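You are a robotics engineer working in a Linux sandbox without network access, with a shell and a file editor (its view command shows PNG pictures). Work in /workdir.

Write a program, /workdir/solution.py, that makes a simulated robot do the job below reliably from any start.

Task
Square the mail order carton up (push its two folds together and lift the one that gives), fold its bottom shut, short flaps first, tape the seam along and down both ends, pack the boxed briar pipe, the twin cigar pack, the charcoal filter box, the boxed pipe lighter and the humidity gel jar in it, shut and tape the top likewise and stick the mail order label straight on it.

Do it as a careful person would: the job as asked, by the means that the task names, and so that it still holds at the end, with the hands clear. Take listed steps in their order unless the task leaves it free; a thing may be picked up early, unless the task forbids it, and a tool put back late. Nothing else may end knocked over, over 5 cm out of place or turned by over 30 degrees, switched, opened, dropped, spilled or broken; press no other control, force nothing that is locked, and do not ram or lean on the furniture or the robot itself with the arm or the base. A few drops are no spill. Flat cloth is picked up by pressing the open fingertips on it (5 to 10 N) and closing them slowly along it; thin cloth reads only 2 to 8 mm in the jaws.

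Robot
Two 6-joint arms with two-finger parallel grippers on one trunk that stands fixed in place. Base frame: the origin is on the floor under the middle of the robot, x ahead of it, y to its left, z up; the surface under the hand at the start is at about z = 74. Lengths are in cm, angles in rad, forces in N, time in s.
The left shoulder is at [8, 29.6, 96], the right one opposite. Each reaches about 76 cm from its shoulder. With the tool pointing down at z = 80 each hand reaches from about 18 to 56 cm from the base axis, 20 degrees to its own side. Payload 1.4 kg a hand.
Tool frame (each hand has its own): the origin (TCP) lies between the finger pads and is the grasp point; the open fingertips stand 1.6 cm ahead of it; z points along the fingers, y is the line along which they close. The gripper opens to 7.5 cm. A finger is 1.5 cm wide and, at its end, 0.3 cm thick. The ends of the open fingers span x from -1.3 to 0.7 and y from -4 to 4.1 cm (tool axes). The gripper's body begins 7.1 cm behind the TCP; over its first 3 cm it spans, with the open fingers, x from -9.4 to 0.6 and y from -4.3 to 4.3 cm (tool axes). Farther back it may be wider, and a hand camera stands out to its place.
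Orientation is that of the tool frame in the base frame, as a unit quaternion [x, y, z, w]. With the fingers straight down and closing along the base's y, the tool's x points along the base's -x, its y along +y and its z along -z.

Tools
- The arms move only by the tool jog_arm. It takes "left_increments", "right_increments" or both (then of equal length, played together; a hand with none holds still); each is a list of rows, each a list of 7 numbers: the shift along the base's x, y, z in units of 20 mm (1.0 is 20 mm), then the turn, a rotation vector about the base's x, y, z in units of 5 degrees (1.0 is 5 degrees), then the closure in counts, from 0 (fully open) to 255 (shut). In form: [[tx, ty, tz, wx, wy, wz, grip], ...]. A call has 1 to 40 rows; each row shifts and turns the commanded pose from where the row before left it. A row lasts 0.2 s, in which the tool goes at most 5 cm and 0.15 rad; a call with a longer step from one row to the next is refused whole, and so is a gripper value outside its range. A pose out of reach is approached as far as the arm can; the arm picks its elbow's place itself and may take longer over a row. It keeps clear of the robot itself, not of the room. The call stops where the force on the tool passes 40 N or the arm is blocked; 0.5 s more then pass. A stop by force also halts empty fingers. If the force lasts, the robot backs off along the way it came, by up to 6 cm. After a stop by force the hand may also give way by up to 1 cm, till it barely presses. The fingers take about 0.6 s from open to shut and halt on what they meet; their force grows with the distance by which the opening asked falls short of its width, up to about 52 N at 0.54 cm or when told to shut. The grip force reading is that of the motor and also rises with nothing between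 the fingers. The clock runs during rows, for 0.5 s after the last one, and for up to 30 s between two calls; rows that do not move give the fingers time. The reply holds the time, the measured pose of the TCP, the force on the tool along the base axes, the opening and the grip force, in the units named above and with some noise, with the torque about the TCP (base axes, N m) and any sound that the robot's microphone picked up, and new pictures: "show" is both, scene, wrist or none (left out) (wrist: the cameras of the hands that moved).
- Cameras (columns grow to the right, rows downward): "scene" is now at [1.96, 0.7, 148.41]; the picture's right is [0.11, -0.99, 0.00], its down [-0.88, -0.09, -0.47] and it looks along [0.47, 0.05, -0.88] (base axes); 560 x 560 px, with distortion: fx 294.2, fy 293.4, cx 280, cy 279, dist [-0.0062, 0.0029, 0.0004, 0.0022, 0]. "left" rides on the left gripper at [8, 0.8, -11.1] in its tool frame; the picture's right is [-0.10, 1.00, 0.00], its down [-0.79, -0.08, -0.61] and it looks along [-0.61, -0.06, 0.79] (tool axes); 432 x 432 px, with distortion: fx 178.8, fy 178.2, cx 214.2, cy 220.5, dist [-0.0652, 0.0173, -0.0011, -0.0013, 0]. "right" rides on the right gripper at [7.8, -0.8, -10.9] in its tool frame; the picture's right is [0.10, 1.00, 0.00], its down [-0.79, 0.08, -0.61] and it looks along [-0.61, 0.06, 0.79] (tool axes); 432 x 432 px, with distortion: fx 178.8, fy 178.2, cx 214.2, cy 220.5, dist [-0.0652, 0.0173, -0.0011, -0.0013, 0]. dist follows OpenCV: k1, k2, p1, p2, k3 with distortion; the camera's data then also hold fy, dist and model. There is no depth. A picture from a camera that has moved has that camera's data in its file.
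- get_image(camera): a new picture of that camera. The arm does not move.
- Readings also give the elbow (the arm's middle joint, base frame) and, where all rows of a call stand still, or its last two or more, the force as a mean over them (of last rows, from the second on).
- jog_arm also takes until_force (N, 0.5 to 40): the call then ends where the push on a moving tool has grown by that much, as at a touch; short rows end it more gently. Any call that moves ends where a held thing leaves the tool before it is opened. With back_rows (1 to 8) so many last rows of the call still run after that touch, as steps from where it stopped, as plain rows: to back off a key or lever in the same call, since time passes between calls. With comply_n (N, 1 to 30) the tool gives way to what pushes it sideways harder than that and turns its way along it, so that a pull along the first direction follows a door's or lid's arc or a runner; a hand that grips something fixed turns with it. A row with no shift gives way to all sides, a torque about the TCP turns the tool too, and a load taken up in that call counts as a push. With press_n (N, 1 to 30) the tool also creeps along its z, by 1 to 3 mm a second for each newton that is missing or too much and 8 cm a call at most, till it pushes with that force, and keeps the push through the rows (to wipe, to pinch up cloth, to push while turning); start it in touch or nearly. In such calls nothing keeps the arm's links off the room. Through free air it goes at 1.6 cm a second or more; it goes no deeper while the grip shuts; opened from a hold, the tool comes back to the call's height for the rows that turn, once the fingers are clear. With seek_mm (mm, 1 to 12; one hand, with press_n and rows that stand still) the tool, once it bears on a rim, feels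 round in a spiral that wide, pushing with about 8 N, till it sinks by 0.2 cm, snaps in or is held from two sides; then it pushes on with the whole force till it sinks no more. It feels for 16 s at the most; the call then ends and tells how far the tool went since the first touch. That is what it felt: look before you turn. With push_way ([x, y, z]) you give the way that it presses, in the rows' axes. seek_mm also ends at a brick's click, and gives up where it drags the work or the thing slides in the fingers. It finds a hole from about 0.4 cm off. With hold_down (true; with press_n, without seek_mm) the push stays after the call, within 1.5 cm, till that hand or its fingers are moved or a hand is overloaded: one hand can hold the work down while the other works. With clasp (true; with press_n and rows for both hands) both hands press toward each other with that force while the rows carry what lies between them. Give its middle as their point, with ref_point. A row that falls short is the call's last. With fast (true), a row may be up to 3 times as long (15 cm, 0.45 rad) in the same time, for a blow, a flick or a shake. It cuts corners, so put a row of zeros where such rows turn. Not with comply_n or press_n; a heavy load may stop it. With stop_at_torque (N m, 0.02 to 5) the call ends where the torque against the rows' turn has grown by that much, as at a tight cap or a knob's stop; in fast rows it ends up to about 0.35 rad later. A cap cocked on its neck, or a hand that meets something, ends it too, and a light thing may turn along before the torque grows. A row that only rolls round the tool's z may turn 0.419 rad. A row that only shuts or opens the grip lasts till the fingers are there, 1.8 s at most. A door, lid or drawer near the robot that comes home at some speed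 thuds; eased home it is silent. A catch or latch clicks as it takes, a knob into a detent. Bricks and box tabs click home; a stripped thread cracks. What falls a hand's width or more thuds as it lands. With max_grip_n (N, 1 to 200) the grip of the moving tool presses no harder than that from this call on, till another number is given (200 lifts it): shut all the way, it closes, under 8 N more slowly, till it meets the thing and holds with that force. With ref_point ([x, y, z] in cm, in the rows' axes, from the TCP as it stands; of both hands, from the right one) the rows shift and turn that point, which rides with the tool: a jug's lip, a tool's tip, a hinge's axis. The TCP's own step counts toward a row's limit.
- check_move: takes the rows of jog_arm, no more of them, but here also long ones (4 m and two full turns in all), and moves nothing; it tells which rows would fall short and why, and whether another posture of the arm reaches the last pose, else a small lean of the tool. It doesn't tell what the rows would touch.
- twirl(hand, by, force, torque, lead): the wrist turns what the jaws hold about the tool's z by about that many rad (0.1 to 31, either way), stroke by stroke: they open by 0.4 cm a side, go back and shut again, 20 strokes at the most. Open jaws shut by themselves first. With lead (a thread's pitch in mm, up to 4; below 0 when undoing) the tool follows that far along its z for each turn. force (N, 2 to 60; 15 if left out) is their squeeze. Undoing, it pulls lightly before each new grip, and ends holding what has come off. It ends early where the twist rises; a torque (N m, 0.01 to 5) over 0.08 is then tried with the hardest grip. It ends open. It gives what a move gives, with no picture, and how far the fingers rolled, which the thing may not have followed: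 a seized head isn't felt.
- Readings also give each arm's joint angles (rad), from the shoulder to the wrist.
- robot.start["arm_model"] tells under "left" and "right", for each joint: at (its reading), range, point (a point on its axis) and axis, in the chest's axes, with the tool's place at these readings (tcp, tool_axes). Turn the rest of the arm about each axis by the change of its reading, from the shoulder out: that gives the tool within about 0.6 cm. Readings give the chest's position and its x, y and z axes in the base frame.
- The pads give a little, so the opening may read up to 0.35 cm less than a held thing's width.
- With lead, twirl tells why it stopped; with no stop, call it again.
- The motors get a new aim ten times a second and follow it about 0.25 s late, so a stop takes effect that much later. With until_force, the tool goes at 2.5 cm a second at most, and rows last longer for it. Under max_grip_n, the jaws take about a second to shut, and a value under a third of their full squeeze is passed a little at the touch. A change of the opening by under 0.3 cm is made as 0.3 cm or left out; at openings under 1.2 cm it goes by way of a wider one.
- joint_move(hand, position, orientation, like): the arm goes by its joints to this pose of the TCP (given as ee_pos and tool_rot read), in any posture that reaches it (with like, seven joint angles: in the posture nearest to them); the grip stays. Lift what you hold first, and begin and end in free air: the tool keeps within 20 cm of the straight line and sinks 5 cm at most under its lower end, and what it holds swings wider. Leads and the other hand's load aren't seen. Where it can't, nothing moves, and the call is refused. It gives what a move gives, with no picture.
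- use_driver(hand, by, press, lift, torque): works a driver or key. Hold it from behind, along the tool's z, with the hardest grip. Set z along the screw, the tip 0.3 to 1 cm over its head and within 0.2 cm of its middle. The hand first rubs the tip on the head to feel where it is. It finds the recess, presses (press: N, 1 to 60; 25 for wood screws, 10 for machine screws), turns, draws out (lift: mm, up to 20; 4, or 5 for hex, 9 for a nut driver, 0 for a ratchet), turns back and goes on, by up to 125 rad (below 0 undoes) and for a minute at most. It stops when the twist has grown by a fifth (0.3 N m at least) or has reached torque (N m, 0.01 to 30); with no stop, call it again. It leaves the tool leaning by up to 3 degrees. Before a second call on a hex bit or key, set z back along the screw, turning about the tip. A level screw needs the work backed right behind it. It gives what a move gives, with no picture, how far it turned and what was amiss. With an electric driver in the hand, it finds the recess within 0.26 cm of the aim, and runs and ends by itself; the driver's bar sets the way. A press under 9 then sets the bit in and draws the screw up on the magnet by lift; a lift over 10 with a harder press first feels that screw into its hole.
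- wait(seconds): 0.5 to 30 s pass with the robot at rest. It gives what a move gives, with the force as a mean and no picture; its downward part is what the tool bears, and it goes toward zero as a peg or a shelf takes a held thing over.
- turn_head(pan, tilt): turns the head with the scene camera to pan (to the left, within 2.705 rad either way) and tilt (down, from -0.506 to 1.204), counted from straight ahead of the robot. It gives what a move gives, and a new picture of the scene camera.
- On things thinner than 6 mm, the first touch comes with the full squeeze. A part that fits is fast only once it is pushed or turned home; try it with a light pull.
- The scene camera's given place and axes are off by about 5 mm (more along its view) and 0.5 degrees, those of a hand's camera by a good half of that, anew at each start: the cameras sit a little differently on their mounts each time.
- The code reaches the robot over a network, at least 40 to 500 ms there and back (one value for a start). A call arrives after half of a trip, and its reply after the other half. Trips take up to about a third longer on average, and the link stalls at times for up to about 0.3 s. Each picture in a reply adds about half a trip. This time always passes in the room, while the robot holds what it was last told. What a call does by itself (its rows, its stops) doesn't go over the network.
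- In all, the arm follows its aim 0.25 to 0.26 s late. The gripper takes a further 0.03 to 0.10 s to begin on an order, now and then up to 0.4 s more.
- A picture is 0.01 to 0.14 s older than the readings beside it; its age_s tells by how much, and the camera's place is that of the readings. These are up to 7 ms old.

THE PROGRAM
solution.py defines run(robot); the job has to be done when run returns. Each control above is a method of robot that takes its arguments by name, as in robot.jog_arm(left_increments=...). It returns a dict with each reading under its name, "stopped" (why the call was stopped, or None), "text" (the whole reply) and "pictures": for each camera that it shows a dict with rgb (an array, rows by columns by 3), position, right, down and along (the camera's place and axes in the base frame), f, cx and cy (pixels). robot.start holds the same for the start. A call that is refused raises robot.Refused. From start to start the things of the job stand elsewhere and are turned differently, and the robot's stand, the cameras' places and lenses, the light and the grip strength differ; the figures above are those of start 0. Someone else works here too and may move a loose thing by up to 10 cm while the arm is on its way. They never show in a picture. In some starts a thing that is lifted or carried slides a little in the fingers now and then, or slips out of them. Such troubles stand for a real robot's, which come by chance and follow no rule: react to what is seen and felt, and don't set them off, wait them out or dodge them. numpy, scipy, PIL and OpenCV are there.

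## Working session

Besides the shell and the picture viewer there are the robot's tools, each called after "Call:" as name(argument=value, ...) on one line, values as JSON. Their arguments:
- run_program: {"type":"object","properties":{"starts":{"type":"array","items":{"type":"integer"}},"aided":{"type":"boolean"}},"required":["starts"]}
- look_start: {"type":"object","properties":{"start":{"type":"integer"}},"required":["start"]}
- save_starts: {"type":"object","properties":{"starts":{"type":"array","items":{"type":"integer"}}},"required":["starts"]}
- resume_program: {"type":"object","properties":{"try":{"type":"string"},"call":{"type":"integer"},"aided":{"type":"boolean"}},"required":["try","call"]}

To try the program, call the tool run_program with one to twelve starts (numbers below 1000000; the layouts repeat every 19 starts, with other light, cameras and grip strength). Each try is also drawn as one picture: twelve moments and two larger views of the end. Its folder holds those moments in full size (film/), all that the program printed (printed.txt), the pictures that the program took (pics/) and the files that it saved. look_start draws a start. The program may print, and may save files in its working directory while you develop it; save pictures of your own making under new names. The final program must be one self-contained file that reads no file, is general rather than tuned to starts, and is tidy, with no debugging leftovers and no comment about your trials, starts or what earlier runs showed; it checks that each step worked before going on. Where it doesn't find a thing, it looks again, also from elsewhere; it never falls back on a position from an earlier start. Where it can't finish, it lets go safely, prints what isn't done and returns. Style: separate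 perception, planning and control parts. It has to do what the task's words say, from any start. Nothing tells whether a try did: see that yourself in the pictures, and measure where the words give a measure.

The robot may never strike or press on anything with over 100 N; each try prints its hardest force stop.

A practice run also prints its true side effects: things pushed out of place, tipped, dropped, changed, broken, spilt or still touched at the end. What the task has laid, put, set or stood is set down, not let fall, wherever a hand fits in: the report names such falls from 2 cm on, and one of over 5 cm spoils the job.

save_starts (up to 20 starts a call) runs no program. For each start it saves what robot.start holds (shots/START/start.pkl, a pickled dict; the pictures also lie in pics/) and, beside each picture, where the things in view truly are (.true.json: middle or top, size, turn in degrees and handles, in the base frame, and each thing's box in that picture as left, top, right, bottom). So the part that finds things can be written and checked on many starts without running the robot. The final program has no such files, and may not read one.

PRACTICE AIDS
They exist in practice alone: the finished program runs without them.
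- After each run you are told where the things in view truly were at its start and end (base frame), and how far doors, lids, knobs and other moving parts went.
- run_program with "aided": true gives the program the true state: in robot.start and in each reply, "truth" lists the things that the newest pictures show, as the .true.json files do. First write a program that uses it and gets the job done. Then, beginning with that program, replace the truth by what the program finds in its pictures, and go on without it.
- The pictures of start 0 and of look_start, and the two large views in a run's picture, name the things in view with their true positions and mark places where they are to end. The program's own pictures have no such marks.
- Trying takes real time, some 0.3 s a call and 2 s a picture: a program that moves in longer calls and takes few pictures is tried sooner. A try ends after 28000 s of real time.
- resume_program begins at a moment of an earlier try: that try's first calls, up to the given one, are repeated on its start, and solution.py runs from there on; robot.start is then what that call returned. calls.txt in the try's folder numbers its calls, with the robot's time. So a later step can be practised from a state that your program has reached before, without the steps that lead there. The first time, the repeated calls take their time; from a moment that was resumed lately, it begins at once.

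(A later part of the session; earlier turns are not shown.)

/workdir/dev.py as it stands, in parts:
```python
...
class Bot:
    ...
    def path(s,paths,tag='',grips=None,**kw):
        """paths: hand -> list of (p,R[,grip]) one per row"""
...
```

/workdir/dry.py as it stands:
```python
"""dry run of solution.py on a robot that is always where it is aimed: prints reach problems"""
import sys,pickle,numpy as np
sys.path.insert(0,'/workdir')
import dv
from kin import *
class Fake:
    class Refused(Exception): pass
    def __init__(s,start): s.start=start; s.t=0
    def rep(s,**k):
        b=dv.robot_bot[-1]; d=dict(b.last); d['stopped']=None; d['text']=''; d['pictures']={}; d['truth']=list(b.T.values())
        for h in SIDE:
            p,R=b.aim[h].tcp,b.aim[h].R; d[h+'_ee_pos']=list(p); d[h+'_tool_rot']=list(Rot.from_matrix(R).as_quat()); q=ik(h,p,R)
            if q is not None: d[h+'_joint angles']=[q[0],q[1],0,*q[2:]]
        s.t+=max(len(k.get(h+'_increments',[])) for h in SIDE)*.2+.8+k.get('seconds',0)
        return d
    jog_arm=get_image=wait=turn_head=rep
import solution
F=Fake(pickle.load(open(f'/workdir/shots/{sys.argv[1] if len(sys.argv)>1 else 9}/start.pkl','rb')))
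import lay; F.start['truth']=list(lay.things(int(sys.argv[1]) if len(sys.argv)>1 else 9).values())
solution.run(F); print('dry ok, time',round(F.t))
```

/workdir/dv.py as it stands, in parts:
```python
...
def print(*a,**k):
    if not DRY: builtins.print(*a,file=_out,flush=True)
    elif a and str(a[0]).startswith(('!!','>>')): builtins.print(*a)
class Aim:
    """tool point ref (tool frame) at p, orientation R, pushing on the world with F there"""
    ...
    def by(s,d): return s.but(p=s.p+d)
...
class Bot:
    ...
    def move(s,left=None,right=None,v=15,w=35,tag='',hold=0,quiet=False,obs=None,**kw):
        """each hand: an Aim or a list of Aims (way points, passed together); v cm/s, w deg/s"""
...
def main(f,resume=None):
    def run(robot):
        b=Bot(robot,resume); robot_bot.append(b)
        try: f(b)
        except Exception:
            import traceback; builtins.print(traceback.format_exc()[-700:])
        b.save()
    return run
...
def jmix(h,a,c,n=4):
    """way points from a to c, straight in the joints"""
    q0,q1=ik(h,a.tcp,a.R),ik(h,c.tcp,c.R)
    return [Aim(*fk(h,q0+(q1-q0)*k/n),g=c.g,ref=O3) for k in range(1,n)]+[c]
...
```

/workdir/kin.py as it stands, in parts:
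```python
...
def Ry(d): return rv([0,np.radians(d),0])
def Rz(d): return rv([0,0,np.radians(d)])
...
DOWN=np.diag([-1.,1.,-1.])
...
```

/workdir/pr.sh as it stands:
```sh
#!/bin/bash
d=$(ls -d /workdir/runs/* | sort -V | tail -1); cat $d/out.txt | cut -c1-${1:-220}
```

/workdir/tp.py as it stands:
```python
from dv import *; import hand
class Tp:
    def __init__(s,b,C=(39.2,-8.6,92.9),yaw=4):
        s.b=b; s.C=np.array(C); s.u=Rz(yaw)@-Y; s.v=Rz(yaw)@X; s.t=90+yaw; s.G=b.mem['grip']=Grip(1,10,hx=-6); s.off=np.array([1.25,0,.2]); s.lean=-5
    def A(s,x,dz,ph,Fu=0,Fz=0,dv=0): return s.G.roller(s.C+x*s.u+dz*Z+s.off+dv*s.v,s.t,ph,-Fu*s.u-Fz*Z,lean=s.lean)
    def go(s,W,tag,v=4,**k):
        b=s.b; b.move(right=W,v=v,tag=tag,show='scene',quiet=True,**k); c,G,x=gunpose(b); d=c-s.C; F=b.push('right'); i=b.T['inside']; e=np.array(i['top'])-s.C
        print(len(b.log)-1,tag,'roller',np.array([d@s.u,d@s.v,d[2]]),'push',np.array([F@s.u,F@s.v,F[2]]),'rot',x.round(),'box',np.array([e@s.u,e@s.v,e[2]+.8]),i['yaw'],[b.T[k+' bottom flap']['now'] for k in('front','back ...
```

View /workdir/start0/pics/000_scene.png

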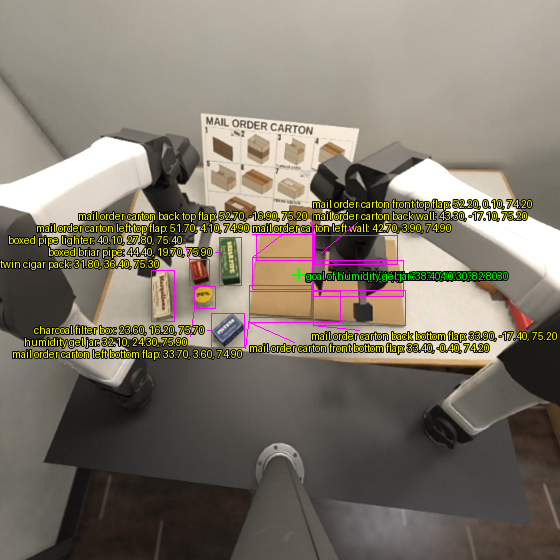

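```bash
cd /workdir && ls runs | tail -5 && ls runs/039_start9 runs/039_start9/pics | head -60 && cat runs/039_start9/out.txt | cut -c1-250 && cat runs/039_start9/solution.py && cat mont.py && cat hand.py
```

```text
035_start9
036_start9
037_start9
038_start9
039_start9
runs/039_start9:
calls.txt
film
film.png
log.pkl
out.txt
pics
printed.txt
solution.py

runs/039_start9/pics:
201_scene.json
201_scene.png
202_scene.json
202_scene.png
204_scene.json
204_scene.png
205_scene.json
205_scene.png
206_scene.json
206_scene.png
207_scene.json
207_scene.png
208_scene.json
208_scene.png
209_scene.json
209_scene.png
210_scene.json
210_scene.png
211_scene.json
211_scene.png
212_scene.json
212_scene.png
213_scene.json
213_scene.png
#146 off      t=530 l [38.2  0.1 97.5] err [-0.1 -0.3 -0.7] r [1. 0. 0.] push [-1.  1.  3.] w 5.17 
   A bbf=90 fbf=90 lbf=90 ftf=3 lw=88 [([30.5, -9.3, 87.6], -86.0, 90)] [([39.2, -8.6, 92.1], -86.0)]
148 top roller [-1.1 -0.4  1.2] push [-0.2  0.3 -3. ] rot [-2.  2. -3.] box [ 0.   0.1 -0. ] -86.0 [90.3, 90.3] rip, rip None
149 top roller [-11.4  -0.3   1.2] push [ 0.  -0.2 -3.2] rot [-3.  1. -4.] box [ 0.   0.1 -0. ] -86.0 [90.3, 90.2] rip None
150 edge roller [-13.1  -0.5   0.8] push [ 0.3 -0.  -0.4] rot [-2.  1. -4.] box [ 0.   0.2 -0. ] -86.0 [90.3, 90.2] None None
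151 edge roller [-14.2  -0.7   0.9] push [-0.2 -0.1  1.1] rot [-2.  1. -4.] box [ 0.   0.2 -0. ] -86.0 [90.3, 90.2] None None
152 down roller [-14.7  -0.6  -1. ] push [-0.1 -0.   0.7] rot [-2.  1. -4.] box [ 0.   0.2 -0. ] -86.0 [90.3, 90.2] snap None
153 down roller [-14.4  -0.9  -4.2] push [-0.4 -0.   1.3] rot [-2.  2. -4.] box [ 0.   0.2 -0. ] -86.0 [90.3, 90.2] None None
154 in roller [-13.5  -1.2  -5.7] push [-1.1  0.   2.3] rot [-2.  1. -5.] box [ 0.5  0.2 -0. ] -85.0 [90.3, 90.2] None None
155 in roller [-13.1  -1.2  -5.1] push [-0.4  0.2  1.6] rot [-2.  2. -4.] box [ 0.8  0.1 -0. ] -85.0 [90.3, 90.2] None None
156 tilt roller [-13.   -0.9  -4.8] push [0.1 1.  0.8] rot [-2.  2. -3.] box [ 1.   0.1 -0. ] -85.0 [90.3, 90.2] None None
157 tilt roller [-13.1  -0.5  -4.5] push [ 0.4  0.6 -0.3] rot [-2.  2. -2.] box [ 1.3  0.2 -0. ] -86.0 [90.3, 90.2] None None
import sys; sys.path.insert(0,'/workdir')
from tp import *
def f(b):
    T=Tp(b); A,go=T.A,T.go
    a=b.aim['left']; b.move([a.but(F=O3),a.but(F=O3).by(5*Z-2*T.u)],v=6,tag='off',show='scene'); b.angles()
    h=Aim((38,42,92),Ry(-20)@DOWN,ref=O3); b.move(jmix('left',b.aim['left'],h),tag='away',quiet=True)
    go(A(-2,1.2,70,.5,4),'top')
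    go(A(-11,1.2,45,.5,4),'top')
    go(A(-12.7,1.1,40,0,2),'edge')
    go(A(-14.2,0.3,35,0,0),'edge')
    go(A(-14.5,-2,35,0,0),'down')
    go(A(-14.3,-4.5,35,0,0),'down')
    go(A(-13.5,-4.5,35,0,0),'in')
    go(A(-12.7,-4.5,35,0,0),'in')
    go(A(-12.7,-4.5,48,0,0),'tilt')
    go(A(-12.7,-4.5,62,0,0),'tilt')
run=main(f,(38,145))
#!/usr/bin/env python3
"""mont.py RUN [cam] [cols] [scale] [crop x0,y0,x1,y1|-] [sel a:b|i,j,k] -> v/a.png"""
import sys,glob,pickle,cv2,numpy as np
def rundir(r):
    if r=='last': return sorted(glob.glob('/workdir/runs/*'),key=lambda p:(int(p.split('/')[-1].split('_')[0])))[-1]
    return glob.glob(f'/workdir/runs/{int(r):03d}_*')[0]
def pics(r,cam=None):
    L=pickle.load(open(rundir(r)+'/log.pkl','rb')); out=[]
    for i,d in enumerate(L):
        for c,p in (d.get('pictures') or {}).items():
            if cam in(None,'all') or c==cam or (cam=='wrist' and c!='scene'): out.append((i,c,d,p))
    return out
def grid(ims,cols,name='a'):
    h=max(i.shape[0] for i in ims); w=max(i.shape[1] for i in ims); cols=min(cols,len(ims))
    W=np.zeros((h*((len(ims)+cols-1)//cols),w*cols,3),np.uint8)
    for k,i in enumerate(ims): W[h*(k//cols):h*(k//cols)+i.shape[0],w*(k%cols):w*(k%cols)+i.shape[1]]=i
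    cv2.imwrite(f'/workdir/v/{name}.png',W[:,:,::-1]); print(W.shape)
def label(im,t):
    im=np.ascontiguousarray(im); cv2.putText(im,t,(3,14),0,0.5,(0,0,0),3); cv2.putText(im,t,(3,14),0,0.5,(255,255,0),1); return im
if __name__=='__main__':
    a=sys.argv[1:]+[None]*7
    P=pics(a[0],a[1]); cols=int(a[2] or 4); sc=float(a[3] or 1)
    if a[5] and a[5]!='-':
        P=eval(f'P[{a[5]}]') if ':' in a[5] else [P[int(k)] for k in a[5].split(',')]
    ims=[]
    for i,c,d,p in P:
        im=p['rgb']
        if a[4] and a[4]!='-' and (c=='scene' or a[1]!='all'):
            x0,y0,x1,y1=map(int,a[4].split(',')); im=im[y0:y1,x0:x1]
        im=cv2.resize(im,None,fx=sc,fy=sc,interpolation=cv2.INTER_CUBIC if sc>1 else cv2.INTER_AREA)
        ims.append(label(im,f"{i} {c[0]} {d['tag']}"))
    grid(ims,cols,a[6] or 'a')
"""box model of the arm, for clearance checks"""
import numpy as np
from kin import *
def boxpts(x,y,z): return np.array([[a,b,c] for a in x for b in y for c in z],float)
def hulls(h,p,R,w):
    """convex pieces (point sets, base frame) of hand h; w = opening"""
    s=SIDE[h]; out={}
    for sg in(1,-1):
        f=np.array([[.65,0,1.6],[-.9,0,1.6],[.65,.3,1.6],[-.9,.3,1.6],[.65,0,-5.5],[.65,2.2,-5.5],[-9.4,0,-5.5],[-9.4,2.2,-5.5],[-6,0,-3.8],[-6,1.7,-3.8]])
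        f[:,1]=sg*(f[:,1]+w/2); out['f%+d'%sg]=f
        out['r%+d'%sg]=boxpts((-9.4,.6),(sg*w/2,sg*(w/2+2.2)),(-5.5,-7.1))
    out['body']=boxpts((-9.4,.6),(-4.3,4.3),(-7.1,-9.))
    a=np.radians(np.arange(0,360,45)); out['cyl']=np.array([[-4.4+3*np.cos(t),3*np.sin(t),z] for t in a for z in(-9,-19.8)])
    out['cam']=boxpts((6.5,9.8),(.8*s-1.6,.8*s+1.6),(-10.6,-13.6))
    out['stalk']=boxpts((-1.5,7),(-.6,.6),(-11.4,-12.8))
    out={k:p+v@R.T for k,v in out.items()}
    q=ik(h,p,R)
    if q is not None:
        _,_,P,A=fk(h,q,True)
        def cyl(c,ax,r,l0,l1):
            e=unit(np.cross(ax,[.3,.5,.8])); f=np.cross(ax,e); return np.array([c+l*ax+r*(np.cos(t)*e+np.sin(t)*f) for t in a for l in(l0,l1)])
        d=unit(P[4]-P[3])
        out['yaw']=cyl(P[4],A[4],3.2,*sorted((-s*3.0,s*9.0)))
        out['pitch']=cyl(P[3],A[3],3.3,-3.5,3.5)
        out['fore']=cyl(P[2],unit(P[3]-P[2]),3.6,0,25)
    return out
from scipy.optimize import nnls
def dist(A,B):
    ca,cb=A.mean(0),B.mean(0)
    lb=np.linalg.norm(ca-cb)-np.linalg.norm(A-ca,axis=1).max()-np.linalg.norm(B-cb,axis=1).max()
    if lb>4: return lb
    D=(A[:,None]-B[None]).reshape(-1,3); l,_=nnls(np.vstack([D.T,np.full(len(D),100.)]),np.array([0,0,0,100.]),maxiter=2000)
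    return np.linalg.norm(D.T@l)/l.sum()
def nearest(H,G,skip=()):
    return min((dist(a,b),k,l) for k,a in H.items() if k not in skip for l,b in G.items())
def plate(H,a,wa,n,al,L=8.5):
    """flap hinged at H (middle), along a, half width wa, bent al toward n"""
    d=np.sin(np.radians(al))*n+np.cos(np.radians(al))*np.array([0,0,1.])
    return np.array([H+s*wa*a+r*d for s in(-1,1) for r in(0,L)])
def carton(C,yaw,near=0,far=0,left=0,right=0,base=74):
    u=Rz(yaw)@[0,-1,0]; v=Rz(yaw)@[1,0,0]; C=np.array(C,float); h=C[2]-base
    out={'near':plate(C-8.5*v,u,12.5,v,near),'far':plate(C+8.5*v,u,12.5,-v,far),'left':plate(C-12.5*u,v,7.9,u,left),'right':plate(C+12.5*u,v,7.9,-u,right)}
    out.update({'wn':plate(C-8.5*v,u,12.5,v,180,h),'wf':plate(C+8.5*v,u,12.5,v,180,h),'wl':plate(C-12.5*u,v,8.5,u,180,h),'wr':plate(C+12.5*u,v,8.5,u,180,h)})
    return out
def H(h,a,w=0): return hulls(h,a.tcp,a.R,w)
```

```bash
cd /workdir && python3 mont.py 39 scene 4 1.6 160,150,400,340 2:10
```

```text
(608, 1536, 3)
```

View /workdir/v/a.png

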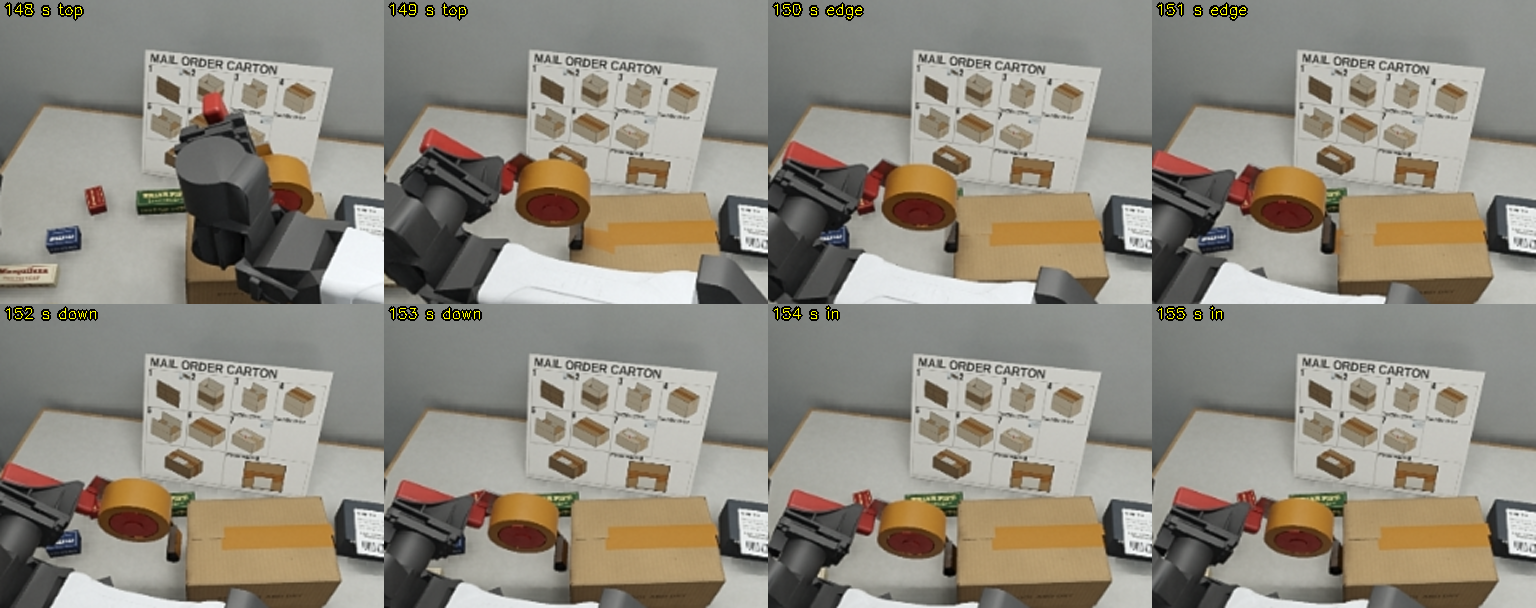

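```bash
cd /workdir && cat > solution.py <<'EOF'
import sys; sys.path.insert(0,'/workdir')
from tp import *
def f(b):
    T=Tp(b); A,go=T.A,T.go
    go(A(-5,1.2,70,.5,4),'top')
    go(A(-8,1.2,70,.5,4),'top')
    go(A(-10,1.2,70,.5,4),'top')
    go(A(-11.5,1.2,70,.5,4),'top')
    go(A(-12.5,1.2,70,0,3),'edge')
    go(A(-14.5,1.5,60,0,0),'off')
    go(A(-17,1.5,45,0,0),'off')
    go(A(-19,1.5,35,0,0),'off')
    go(A(-18.5,-1,35,0,0),'down')
    go(A(-17,-3,35,0,0),'down')
    go(A(-15,-4.5,35,0,0),'down')
    go(A(-13.5,-4.5,35,0,0),'in')
run=main(f,(39,148))
EOF
python3 dry.py
```

```text
!! margin off right 1 9 -1.0 [ 37.6  21.2 110.8] None
!! margin down right 0 4 -1.0 [ 37.5  24.7 108.3] None
!! margin down right 0 4 -1.0 [ 37.5  24.  105.9] None
!! arms down 2.4 ('fore', 'yaw', 3) 4
dry ok, time 21
```

Call:
resume_program(try="runs/039_start9", call=148, aided=true)

```text
start 9: the program ran to its end; ended at 561 s after 12 calls; force stops 0; side effects: wc gun is still touched; picture: runs/040_start9/film.png
truly, at the start (base frame, cm): mail order carton middle [37.0, 3.4, 74.2], turned -98.0 degrees; boxed briar pipe middle [58.5, 10.2, 75.9], turned -84.0 degrees; mail order carton inside top [32.6, 4.0, 82.8], turned -98.0 degrees; twin cigar pack middle [38.0, 39.1, 75.3], turned -84.0 degrees; charcoal filter box middle [46.7, 32.5, 75.7], turned 101.0 degrees; boxed pipe lighter middle [58.4, 27.5, 75.4], turned 21.0 degrees; humidity gel jar middle [27.9, 29.9, 75.9], turned -30.0 degrees; mail order label middle [48.9, -35.1, 81.5], turned -98.0 degrees; red tape gun middle [32.0, -47.0, 76.9], turned 2.0 degrees; label feeder middle [51.5, -35.4, 77.7], turned -98.0 degrees; mail order carton right wall middle [34.2, -17.4, 74.5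], turned to 2.0 degrees (shut 90.0, open 0.0); mail order carton right bottom flap middle [25.2, -16.2, 74.5], turned to -0.0 degrees (shut 90.0, open 0.0); mail order carton back wall middle [34.7, -13.4, 75.2], turned to 178.0 degrees (shut 90.0, open 0.0); mail order carton back bottom flap middle [25.4, -12.1, 75.2], turned to 0.0 degrees (shut 90.0, open 0.0); mail order carton back top flap middle [44.0, -14.7, 75.2], turned to 0.0 degrees (shut 90.0, open 0.0)
truly, at the end (base frame, cm): mail order carton middle [30.7, -10.4, 87.6], turned -85.0 degrees; boxed briar pipe middle [58.5, 10.2, 75.9], turned -84.0 degrees; mail order carton inside top [39.4, -9.7, 92.1], turned -85.0 degrees; twin cigar pack middle [37.5, 38.9, 75.3], turned -86.0 degrees; charcoal filter box middle [46.7, 32.5, 75.7], turned 101.0 degrees; boxed pipe lighter middle [58.4, 27.5, 75.4], turned 21.0 degrees; mail order label middle [48.9, -35.1, 81.5], turned -98.0 degrees; red tape gun middle [35.7, 13.4, 102.7], turned -87.0 degrees; mail order carton left wall middle [38.3, 2.6, 87.6], turned to 87.7 degrees (shut 90.0, open 0.0); mail order carton left bottom flap middle [38.5, -1.7, 92.3], turned to 90.0 degrees (shut 90.0, open 0.0); mail order carton left top flap middle [38.3, 2.7, 78.7], turned to -1.0 degrees (shut 90.0, open 0.0); mail order carton front bottom flap middle [35.1, -10.0, 92.7], turned to 90.3 degrees (shut 90.0, open 0.0); mail order carton back bottom flap middle [43.8, -9.9, 92.7], turned to 90.2 degrees (shut 90.0, open 0.0); mail order carton back wall middle [48.1, -9.6, 87.6], turned to 92.3 degrees (shut 90.0, open 0.0); mail order carton right bottom flap middle [40.3, -18.3, 92.3], turned to 90.6 degrees (shut 90.0, open 0.0); mail order carton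 front top flap middle [30.9, -10.4, 78.3], turned to 1.5 degrees (shut 90.0, open 0.0)
truly, parts that move: mail order carton right wall turns from 90 (shut) to 0 (open) degrees: 2 at the start, 2 to 2 on the way, 2 at the end; mail order carton right bottom flap turns from 90 (shut) to 0 (open) degrees: -0 at the start, -0 to 90.6 on the way, 90.6 at the end; mail order carton back wall turns from 90 (shut) to 0 (open) degrees: 178 at the start, 92.3 to 178 on the way, 92.3 at the end; mail order carton back bottom flap turns from 90 (shut) to 0 (open) degrees: 0 at the start, 0 to 90.3 on the way, 90.2 at the end; mail order carton back top flap turns from 90 (shut) to 0 (open) degrees: 0 at the start, 0 to 0 on the way, 0 at the end; mail order carton left bottom flap turns from 90 (shut) to 0 (open) degrees: 90 at the start, 90 to 90 on the way, 90 at the end; mail order carton left wall turns from 90 (shut) to 0 (open) degrees: 87.7 at the start, 87.7 to 87.7 on the way, 87.7 at the end; mail order carton front bottom flap turns from 90 (shut) to 0 (open) degrees: 90.3 at the start, 90.3 to 90.3 on the way, 90.3 at the end
```

```bash
cd /workdir && ./pr.sh 200; python3 mont.py last scene 4 1.6 160,150,400,340 -12:
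```

```text
149 top roller [-3.9 -0.5  1.2] push [-0.4  0.3 -3.5] rot [-2.  2. -2.] box [ 0.   0.1 -0. ] -86.0 [90.3, 90.3] None None
150 top roller [-7.3 -0.5  1.2] push [-0.4 -0.1 -3.2] rot [-2.  3. -2.] box [ 0.   0.1 -0. ] -86.0 [90.3, 90.2] rip None
151 top roller [-9.  -0.2  1.2] push [-0.5 -0.6 -2.9] rot [-2.  2. -2.] box [ 0.   0.1 -0. ] -86.0 [90.3, 90.2] rip None
152 top roller [-10.8  -0.3   1.2] push [-0.4 -0.4 -2.9] rot [-2.  2. -2.] box [ 0.   0.1 -0. ] -86.0 [90.3, 90.2] None None
153 edge roller [-11.2  -0.4   1.2] push [-0.2 -0.1 -1.7] rot [-2.  2. -3.] box [ 0.   0.1 -0. ] -86.0 [90.3, 90.2] None None
154 off roller [-14.1  -0.3   2. ] push [ 0.1 -0.   0.5] rot [-2.  2. -3.] box [ 0.   0.1 -0. ] -86.0 [90.3, 90.2] None None
STOP off right hand out of reach, approached as far as the arm can: row 9 (row 9: the arm would meet the other arm; short by 0.4 cm and 0.017 rad)
155 off roller [-16.6  -0.1   2.1] push [ 0.4  0.  -3.9] rot [-2.  1. -4.] box [ 0.   0.1 -0. ] -86.0 [90.3, 90.2] None right hand out of reach, approached as far as the arm can: row 9 (row 9: the arm
!! margin off right 3 11 -1.0 [ 37.8  21.1 111.3] None
STOP off right hand out of reach, approached as far as the arm can: row 2 (row 2: the arm would meet the other arm; short by 0.4 cm and 0.017 rad)
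156 off roller [-15.4  -0.2   3.6] push [ 0.6  0.2 -3.9] rot [-2.  2. -4.] box [ 0.   0.1 -0. ] -86.0 [90.3, 90.2] None right hand out of reach, approached as far as the arm can: row 2 (row 2: the arm
!! margin down right 4 14 -1.0 [ 38.   20.7 111. ] None
STOP down right hand out of reach, approached as far as the arm can: row 3 (row 3: the arm would meet the other arm; short by 0.7 cm and 0.017 rad)
157 down roller [-15.1  -0.6   5.2] push [ 0.5  0.3 -3.5] rot [-2.  1. -4.] box [ 0.   0.1 -0. ] -86.0 [90.3, 90.2] None right hand out of reach, approached as far as the arm can: row 3 (row 3: the ar
!! margin down right 14 15 -0.0 [ 37.5  22.4 106.4] [1.31, 1.28, 0.3, 0.03, 2.96, -0.93]
STOP down right hand out of reach, approached as far as the arm can: row 3 (row 3: the arm would meet the other arm; short by 0.5 cm and 0.017 rad)
158 down roller [-14.7  -0.8   5.6] push [ 0.4  0.1 -2.9] rot [-2.  2. -4.] box [ 0.   0.1 -0. ] -86.0 [90.3, 90.2] None right hand out of reach, approached as far as the arm can: row 3 (row 3: the ar
STOP down right hand out of reach, approached as far as the arm can: row 5 (row 5: the arm would meet the other arm; short by 0.7 cm and 0.017 rad)
159 down roller [-14.4  -1.1   4.9] push [ 0.6  0.4 -3.4] rot [-2.  2. -4.] box [ 0.   0.1 -0. ] -86.0 [90.3, 90.2] None right hand out of reach, approached as far as the arm can: row 5 (row 5: the ar
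160 in roller [-12.9  -1.8  -2. ] push [ 2.   1.7 -4.4] rot [-2.  1. -5.] box [ 1.1  0.1 -0. ] -85.0 [90.3, 90.2] None None
(912, 1536, 3)
```

View /workdir/v/a.png

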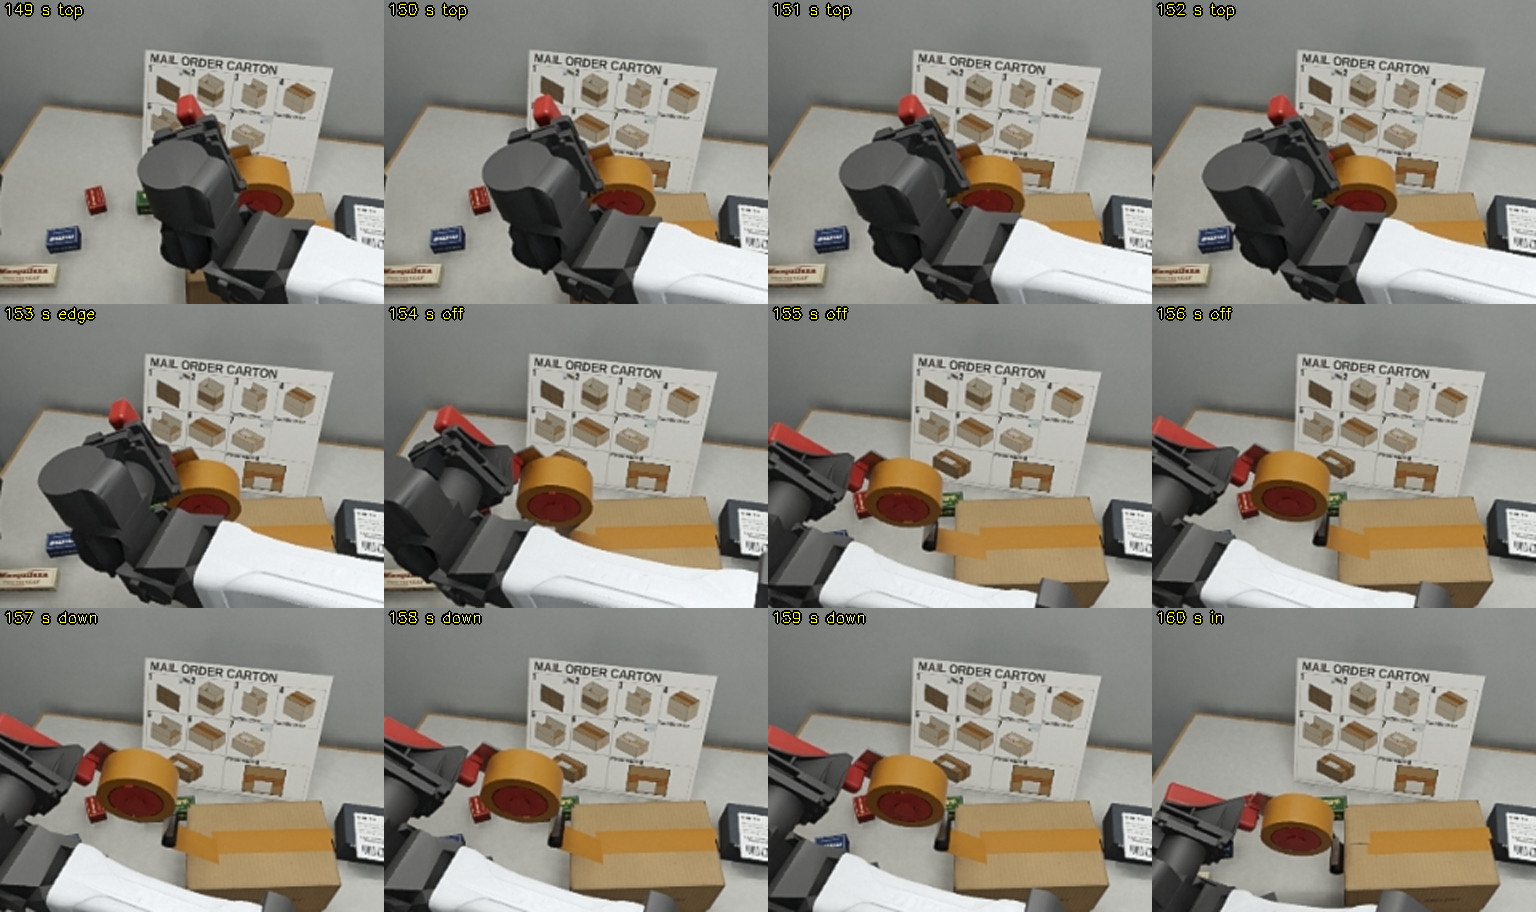

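```bash
cd /workdir && cat > solution.py <<'EOF'
import sys; sys.path.insert(0,'/workdir')
from tp import *
def f(b):
    T=Tp(b); A,go=T.A,T.go
    h=Aim((15,68,95),Rz(70)@Ry(-20)@DOWN,ref=O3); b.move(jmix('left',b.aim['left'],h),tag='away',quiet=True)
    go(A(-2,1.2,70,.5,9),'top')
    go(A(-5,1.2,60,.5,9),'top')
    go(A(-8,1.2,50,.5,9),'top')
    go(A(-10,1.2,40,.5,9),'top')
    go(A(-11.5,1.2,35,.5,9),'top')
    go(A(-12.5,1.2,35,0,8),'edge')
    go(A(-13.2,1.2,35,0,5),'edge')
    go(A(-13.7,1.0,35,0,3),'edge')
    go(A(-14.2,0.3,35,0,0),'edge')
    go(A(-14,-1,35,0,0),'down')
    go(A(-13.7,-3,35,0,0),'down')
    go(A(-13.5,-4.5,35,0,0),'down')
run=main(f,(39,148))
EOF
python3 dry.py
```

```text
dry ok, time 23
```

Call:
resume_program(try="runs/039_start9", call=148, aided=true)

```text
start 9: the program ran to its end; ended at 562 s after 13 calls; force stops 0; side effects: wc gun is still touched; picture: runs/041_start9/film.png
truly, at the start (base frame, cm): mail order carton middle [37.0, 3.4, 74.2], turned -98.0 degrees; boxed briar pipe middle [58.5, 10.2, 75.9], turned -84.0 degrees; mail order carton inside top [32.6, 4.0, 82.8], turned -98.0 degrees; twin cigar pack middle [38.0, 39.1, 75.3], turned -84.0 degrees; charcoal filter box middle [46.7, 32.5, 75.7], turned 101.0 degrees; boxed pipe lighter middle [58.4, 27.5, 75.4], turned 21.0 degrees; humidity gel jar middle [27.9, 29.9, 75.9], turned -30.0 degrees; mail order label middle [48.9, -35.1, 81.5], turned -98.0 degrees; red tape gun middle [32.0, -47.0, 76.9], turned 2.0 degrees; label feeder middle [51.5, -35.4, 77.7], turned -98.0 degrees; mail order carton right wall middle [34.2, -17.4, 74.5], turned to 2.0 degrees (shut 90.0, open 0.0); mail order carton right bottom flap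 middle [25.2, -16.2, 74.5], turned to -0.0 degrees (shut 90.0, open 0.0); mail order carton back wall middle [34.7, -13.4, 75.2], turned to 178.0 degrees (shut 90.0, open 0.0); mail order carton back bottom flap middle [25.4, -12.1, 75.2], turned to 0.0 degrees (shut 90.0, open 0.0); mail order carton back top flap middle [44.0, -14.7, 75.2], turned to 0.0 degrees (shut 90.0, open 0.0)
truly, at the end (base frame, cm): mail order carton middle [30.7, -9.6, 87.6], turned -86.0 degrees; boxed briar pipe middle [58.5, 10.2, 75.9], turned -84.0 degrees; mail order carton inside top [39.4, -8.9, 92.1], turned -86.0 degrees; twin cigar pack middle [37.5, 38.9, 75.3], turned -86.0 degrees; charcoal filter box middle [46.7, 32.5, 75.7], turned 101.0 degrees; boxed pipe lighter middle [58.4, 27.5, 75.4], turned 21.0 degrees; mail order label middle [48.9, -35.1, 81.5], turned -98.0 degrees; red tape gun middle [36.6, 14.0, 100.0], turned -88.0 degrees; mail order carton left wall middle [38.5, 3.4, 87.6], turned to 87.7 degrees (shut 90.0, open 0.0); mail order carton left bottom flap middle [38.6, -0.9, 92.3], turned to 90.0 degrees (shut 90.0, open 0.0); mail order carton left top flap middle [38.5, 3.5, 78.7], turned to -1.0 degrees (shut 90.0, open 0.0); mail order carton front bottom flap middle [35.1, -9.2, 92.7], turned to 90.3 degrees (shut 90.0, open 0.0); mail order carton back bottom flap middle [43.8, -9.2, 92.7], turned to 90.2 degrees (shut 90.0, open 0.0); mail order carton back wall middle [48.1, -8.9, 87.6], turned to 92.3 degrees (shut 90.0, open 0.0); mail order carton front top flap middle [30.9, -9.6, 78.3], turned to 1.6 degrees (shut 90.0, open 0.0); mail order carton right bottom flap middle [40.2, -17.6, 92.3], turned to 90.6 degrees (shut 90.0, open 0.0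)
truly, parts that move: mail order carton right wall turns from 90 (shut) to 0 (open) degrees: 2 at the start, 2 to 87.7 on the way, 87.7 at the end; mail order carton right bottom flap turns from 90 (shut) to 0 (open) degrees: -0 at the start, -0 to 90.6 on the way, 90.6 at the end; mail order carton back wall turns from 90 (shut) to 0 (open) degrees: 178 at the start, 92.3 to 178 on the way, 92.3 at the end; mail order carton back bottom flap turns from 90 (shut) to 0 (open) degrees: 0 at the start, 0 to 90.3 on the way, 90.2 at the end; mail order carton back top flap turns from 90 (shut) to 0 (open) degrees: 0 at the start, 0 to 0 on the way, 0 at the end; mail order carton left bottom flap turns from 90 (shut) to 0 (open) degrees: 90 at the start, 90 to 90 on the way, 90 at the end; mail order carton left wall turns from 90 (shut) to 0 (open) degrees: 87.7 at the start, 87.7 to 87.7 on the way, 87.7 at the end; mail order carton front bottom flap turns from 90 (shut) to 0 (open) degrees: 90.3 at the start, 90.3 to 90.3 on the way, 90.3 at the end
```

```bash
cd /workdir && ./pr.sh 200; python3 mont.py last scene 4 1.6 160,150,400,340 -12:
```

```text
150 top roller [-1.4 -0.4  1.2] push [-0.2  0.2 -7.6] rot [-2.  2. -3.] box [ 0.   0.1 -0. ] -86.0 [90.3, 90.2] None None
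151 top roller [-3.1 -0.7  1.2] push [-0.9  0.2 -6.7] rot [-3.  1. -3.] box [ 0.   0.1 -0. ] -86.0 [90.3, 90.2] rip None
152 top roller [-7.  -0.6  1. ] push [-1.4 -0.5 -5.4] rot [-2.  2. -3.] box [ 0.   0.1 -0. ] -86.0 [90.3, 90.2] rip, rip None
153 top roller [-9.6 -0.6  1. ] push [-1.3 -0.9 -6.7] rot [-2.  1. -4.] box [ 0.   0.1 -0. ] -86.0 [90.3, 90.2] rip None
154 top roller [-11.4  -0.7   1. ] push [-1.5 -0.9 -6.4] rot [-2.  2. -4.] box [ 0.   0.1 -0. ] -86.0 [90.3, 90.2] rip None
155 edge roller [-12.   -0.7   1. ] push [-1. -1. -7.] rot [-2.  2. -4.] box [ 0.   0.1 -0. ] -86.0 [90.3, 90.2] None None
156 edge roller [-14.2  -0.5  -1.1] push [-0.6 -0.2 -1.1] rot [-2.  1. -4.] box [ 0.   0.2 -0. ] -86.0 [90.3, 90.2] None None
157 edge roller [-14.6  -0.5  -0.4] push [ 0.1 -0.  -0.4] rot [-2.  1. -4.] box [ 0.   0.2 -0. ] -86.0 [90.3, 90.2] None None
158 edge roller [-14.3  -0.9   0.6] push [-0.1  0.   0.5] rot [-2.  1. -5.] box [ 0.   0.2 -0. ] -86.0 [90.3, 90.2] None None
159 down roller [-14.3  -0.9  -0.7] push [-0.1  0.2  0.4] rot [-1.  1. -5.] box [ 0.   0.2 -0. ] -86.0 [90.3, 90.2] None None
160 down roller [-13.8  -1.   -3.3] push [-0.3  0.1  0.8] rot [-2.  2. -4.] box [ 0.1  0.2 -0. ] -86.0 [90.3, 90.2] None None
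161 down roller [-13.6  -1.   -4.9] push [-0.4 -0.   0.9] rot [-2.  2. -4.] box [ 0.3  0.2 -0. ] -86.0 [90.3, 90.2] None None
(912, 1536, 3)
```

View /workdir/v/a.png

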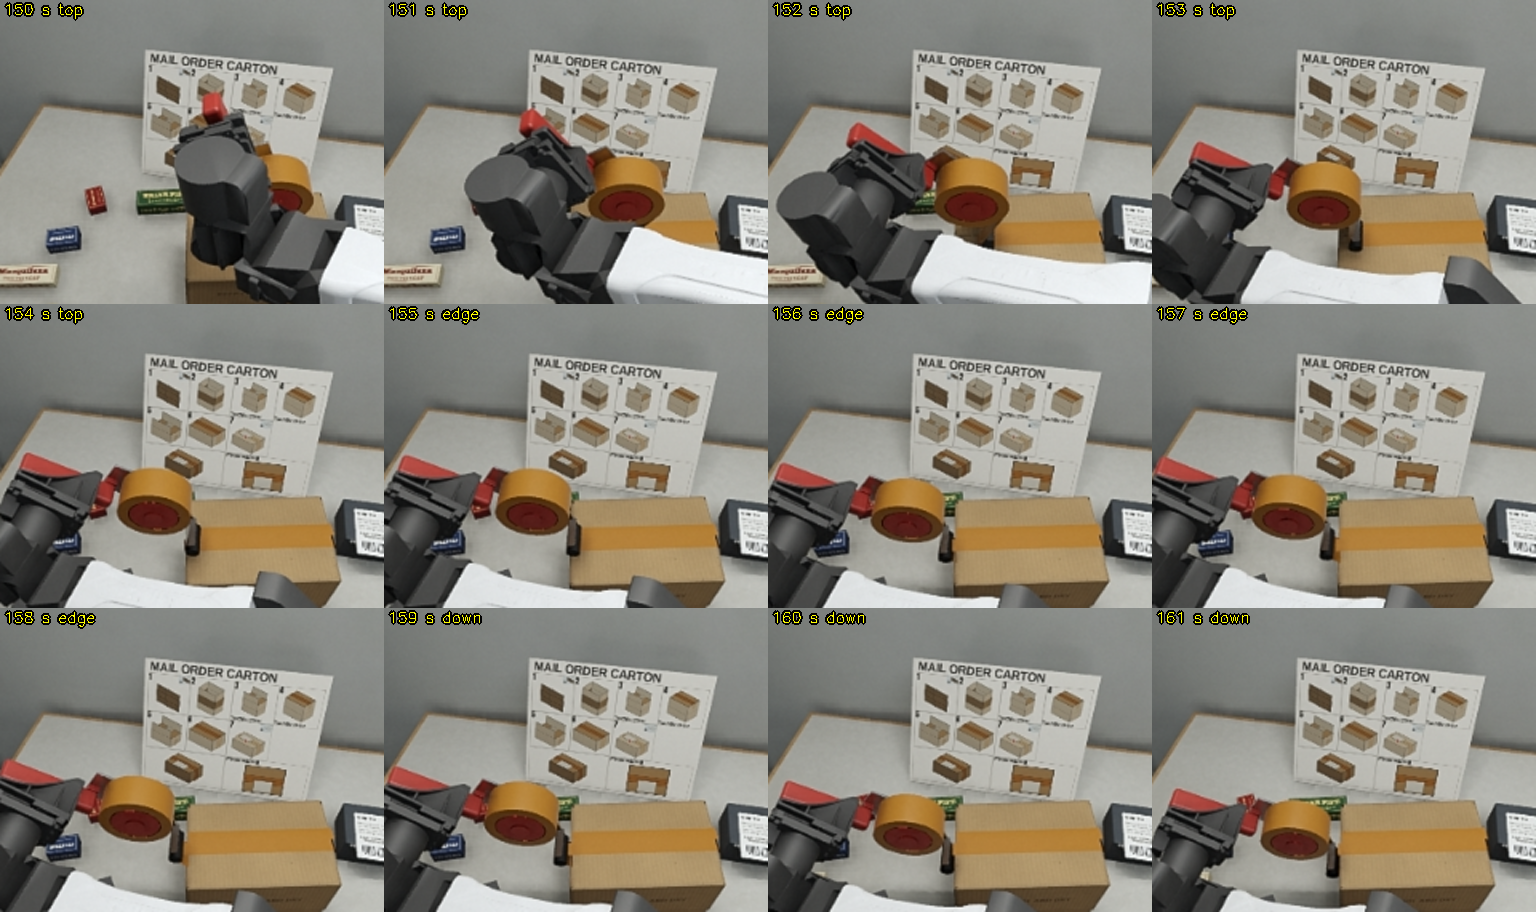

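```bash
cd /workdir && cat >> tp.py <<'EOF'
    def look(s):
        b=s.b; a=b.aim['right']
        b.move(right=[s.A(-17,5,50),s.A(0,10,70),s.A(25,6,100)],v=12,tag='aside',show='scene',quiet=True); print(b.rep.get('heard'))
        h=Aim(s.C-24*s.u+3*s.v+1*Z,Rz(-80)@Ry(-30)@DOWN,ref=O3); b.move(jmix('left',b.aim['left'],h.by(6*Z))+[h],tag='look',quiet=True,show='wrist')
EOF
cat > solution.py <<'EOF'
import sys; sys.path.insert(0,'/workdir')
from tp import *
def f(b):
    T=Tp(b); A,go=T.A,T.go
    go(A(-13.3,-4.5,45,0,0),'tilt')
    go(A(-13.3,-4.5,55,0,0),'tilt')
    go(A(-13.3,-4.5,65,0,0),'tilt')
    go(A(-13.3,-4.5,75,0,0),'tilt')
    go(A(-17,-4.5,60,0,0),'back')
    T.look()
run=main(f,(41,161))
EOF
python3 dry.py
```

```text
!! margin aside right 3 30 -1.0 [ 37.6  18.6 115.7] None
dry ok, time 23
```

Call:
resume_program(try="runs/041_start9", call=161, aided=true)

```text
start 9: the program ran to its end; ended at 585 s after 7 calls; force stops 0; side effects: wc gun is still touched; picture: runs/042_start9/film.png
truly, at the start (base frame, cm): mail order carton middle [37.0, 3.4, 74.2], turned -98.0 degrees; boxed briar pipe middle [58.5, 10.2, 75.9], turned -84.0 degrees; mail order carton inside top [32.6, 4.0, 82.8], turned -98.0 degrees; twin cigar pack middle [38.0, 39.1, 75.3], turned -84.0 degrees; charcoal filter box middle [46.7, 32.5, 75.7], turned 101.0 degrees; boxed pipe lighter middle [58.4, 27.5, 75.4], turned 21.0 degrees; humidity gel jar middle [27.9, 29.9, 75.9], turned -30.0 degrees; mail order label middle [48.9, -35.1, 81.5], turned -98.0 degrees; red tape gun middle [32.0, -47.0, 76.9], turned 2.0 degrees; label feeder middle [51.5, -35.4, 77.7], turned -98.0 degrees; mail order carton right wall middle [34.2, -17.4,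 74.5], turned to 2.0 degrees (shut 90.0, open 0.0); mail order carton right bottom flap middle [25.2, -16.2, 74.5], turned to -0.0 degrees (shut 90.0, open 0.0); mail order carton back wall middle [34.7, -13.4, 75.2], turned to 178.0 degrees (shut 90.0, open 0.0); mail order carton back bottom flap middle [25.4, -12.1, 75.2], turned to 0.0 degrees (shut 90.0, open 0.0); mail order carton back top flap middle [44.0, -14.7, 75.2], turned to 0.0 degrees (shut 90.0, open 0.0)
truly, at the end (base frame, cm): mail order carton middle [30.9, -10.7, 87.6], turned -86.0 degrees; boxed briar pipe middle [58.5, 10.2, 75.9], turned -84.0 degrees; mail order carton inside top [39.5, -10.1, 92.1], turned -86.0 degrees; twin cigar pack middle [37.5, 38.9, 75.3], turned -86.0 degrees; charcoal filter box middle [46.7, 32.5, 75.7], turned 101.0 degrees; humidity gel jar middle [27.9, 29.9, 75.9], turned -30.0 degrees; mail order label middle [48.9, -35.1, 81.5], turned -98.0 degrees; red tape gun middle [41.3, -40.9, 111.5], turned 91.0 degrees; mail order carton left wall middle [38.7, 2.3, 87.6], turned to 87.7 degrees (shut 90.0, open 0.0); mail order carton left bottom flap middle [38.8, -2.1, 92.3], turned to 90.0 degrees (shut 90.0, open 0.0); mail order carton left top flap middle [38.7, 2.3, 78.7], turned to -1.0 degrees (shut 90.0, open 0.0); mail order carton back bottom flap middle [43.9, -10.4, 92.7], turned to 90.2 degrees (shut 90.0, open 0.0); mail order carton front bottom flap middle [35.2, -10.4, 92.7], turned to 90.3 degrees (shut 90.0, open 0.0); mail order carton back wall middle [48.2, -10.1, 87.6], turned to 92.3 degrees (shut 90.0, open 0.0); mail order carton back top flap middle [48.2, -10.1, 78.3], turned to 0.1 degrees (shut 90.0, open 0.0); mail order carton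 front top flap middle [31.0, -10.7, 78.3], turned to 1.3 degrees (shut 90.0, open 0.0)
truly, parts that move: mail order carton right wall turns from 90 (shut) to 0 (open) degrees: 2 at the start, 2 to 87.7 on the way, 87.7 at the end; mail order carton right bottom flap turns from 90 (shut) to 0 (open) degrees: -0 at the start, -0 to 90.6 on the way, 90.6 at the end; mail order carton back wall turns from 90 (shut) to 0 (open) degrees: 178 at the start, 92.3 to 178 on the way, 92.3 at the end; mail order carton back bottom flap turns from 90 (shut) to 0 (open) degrees: 0 at the start, 0 to 90.3 on the way, 90.2 at the end; mail order carton back top flap turns from 90 (shut) to 0 (open) degrees: 0 at the start, 0 to 0.1 on the way, 0.1 at the end; mail order carton left bottom flap turns from 90 (shut) to 0 (open) degrees: 90 at the start, 90 to 90 on the way, 90 at the end; mail order carton left wall turns from 90 (shut) to 0 (open) degrees: 87.7 at the start, 87.7 to 87.7 on the way, 87.7 at the end; mail order carton front bottom flap turns from 90 (shut) to 0 (open) degrees: 90.3 at the start, 90.3 to 90.3 on the way, 90.3 at the end
```

```bash
cd /workdir && ./pr.sh 200; python3 mont.py last all 4 1.0 130,120,430,400 -7:
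```

```text
162 tilt roller [-13.5  -1.2  -4.9] push [ 0.3  0.9 -0.5] rot [-2.  1. -4.] box [ 0.4  0.2 -0. ] -86.0 [90.3, 90.2] None None
163 tilt roller [-13.5  -0.6  -4.7] push [ 0.3  0.9 -0.4] rot [-2.  1. -4.] box [ 0.6  0.2 -0. ] -86.0 [90.3, 90.2] None None
164 tilt roller [-13.5  -0.6  -4.6] push [ 0.6  1.3 -0. ] rot [-3.  2. -2.] box [ 0.9  0.2 -0. ] -86.0 [90.3, 90.2] snap None
165 tilt roller [-13.6  -0.4  -4.1] push [ 0.4  1.9 -1.1] rot [-2.  2. -2.] box [ 1.4  0.2 -0. ] -86.0 [90.3, 90.2] None None
166 back roller [-16.3  -0.2  -3.8] push [ 0.3 -0.2  0.4] rot [-3.  2. -3.] box [ 1.5  0.2 -0. ] -86.0 [90.3, 90.2] None None
!! margin aside right 3 30 -1.0 [ 37.6  18.6 115.7] None
None
(864, 1728, 3)
```

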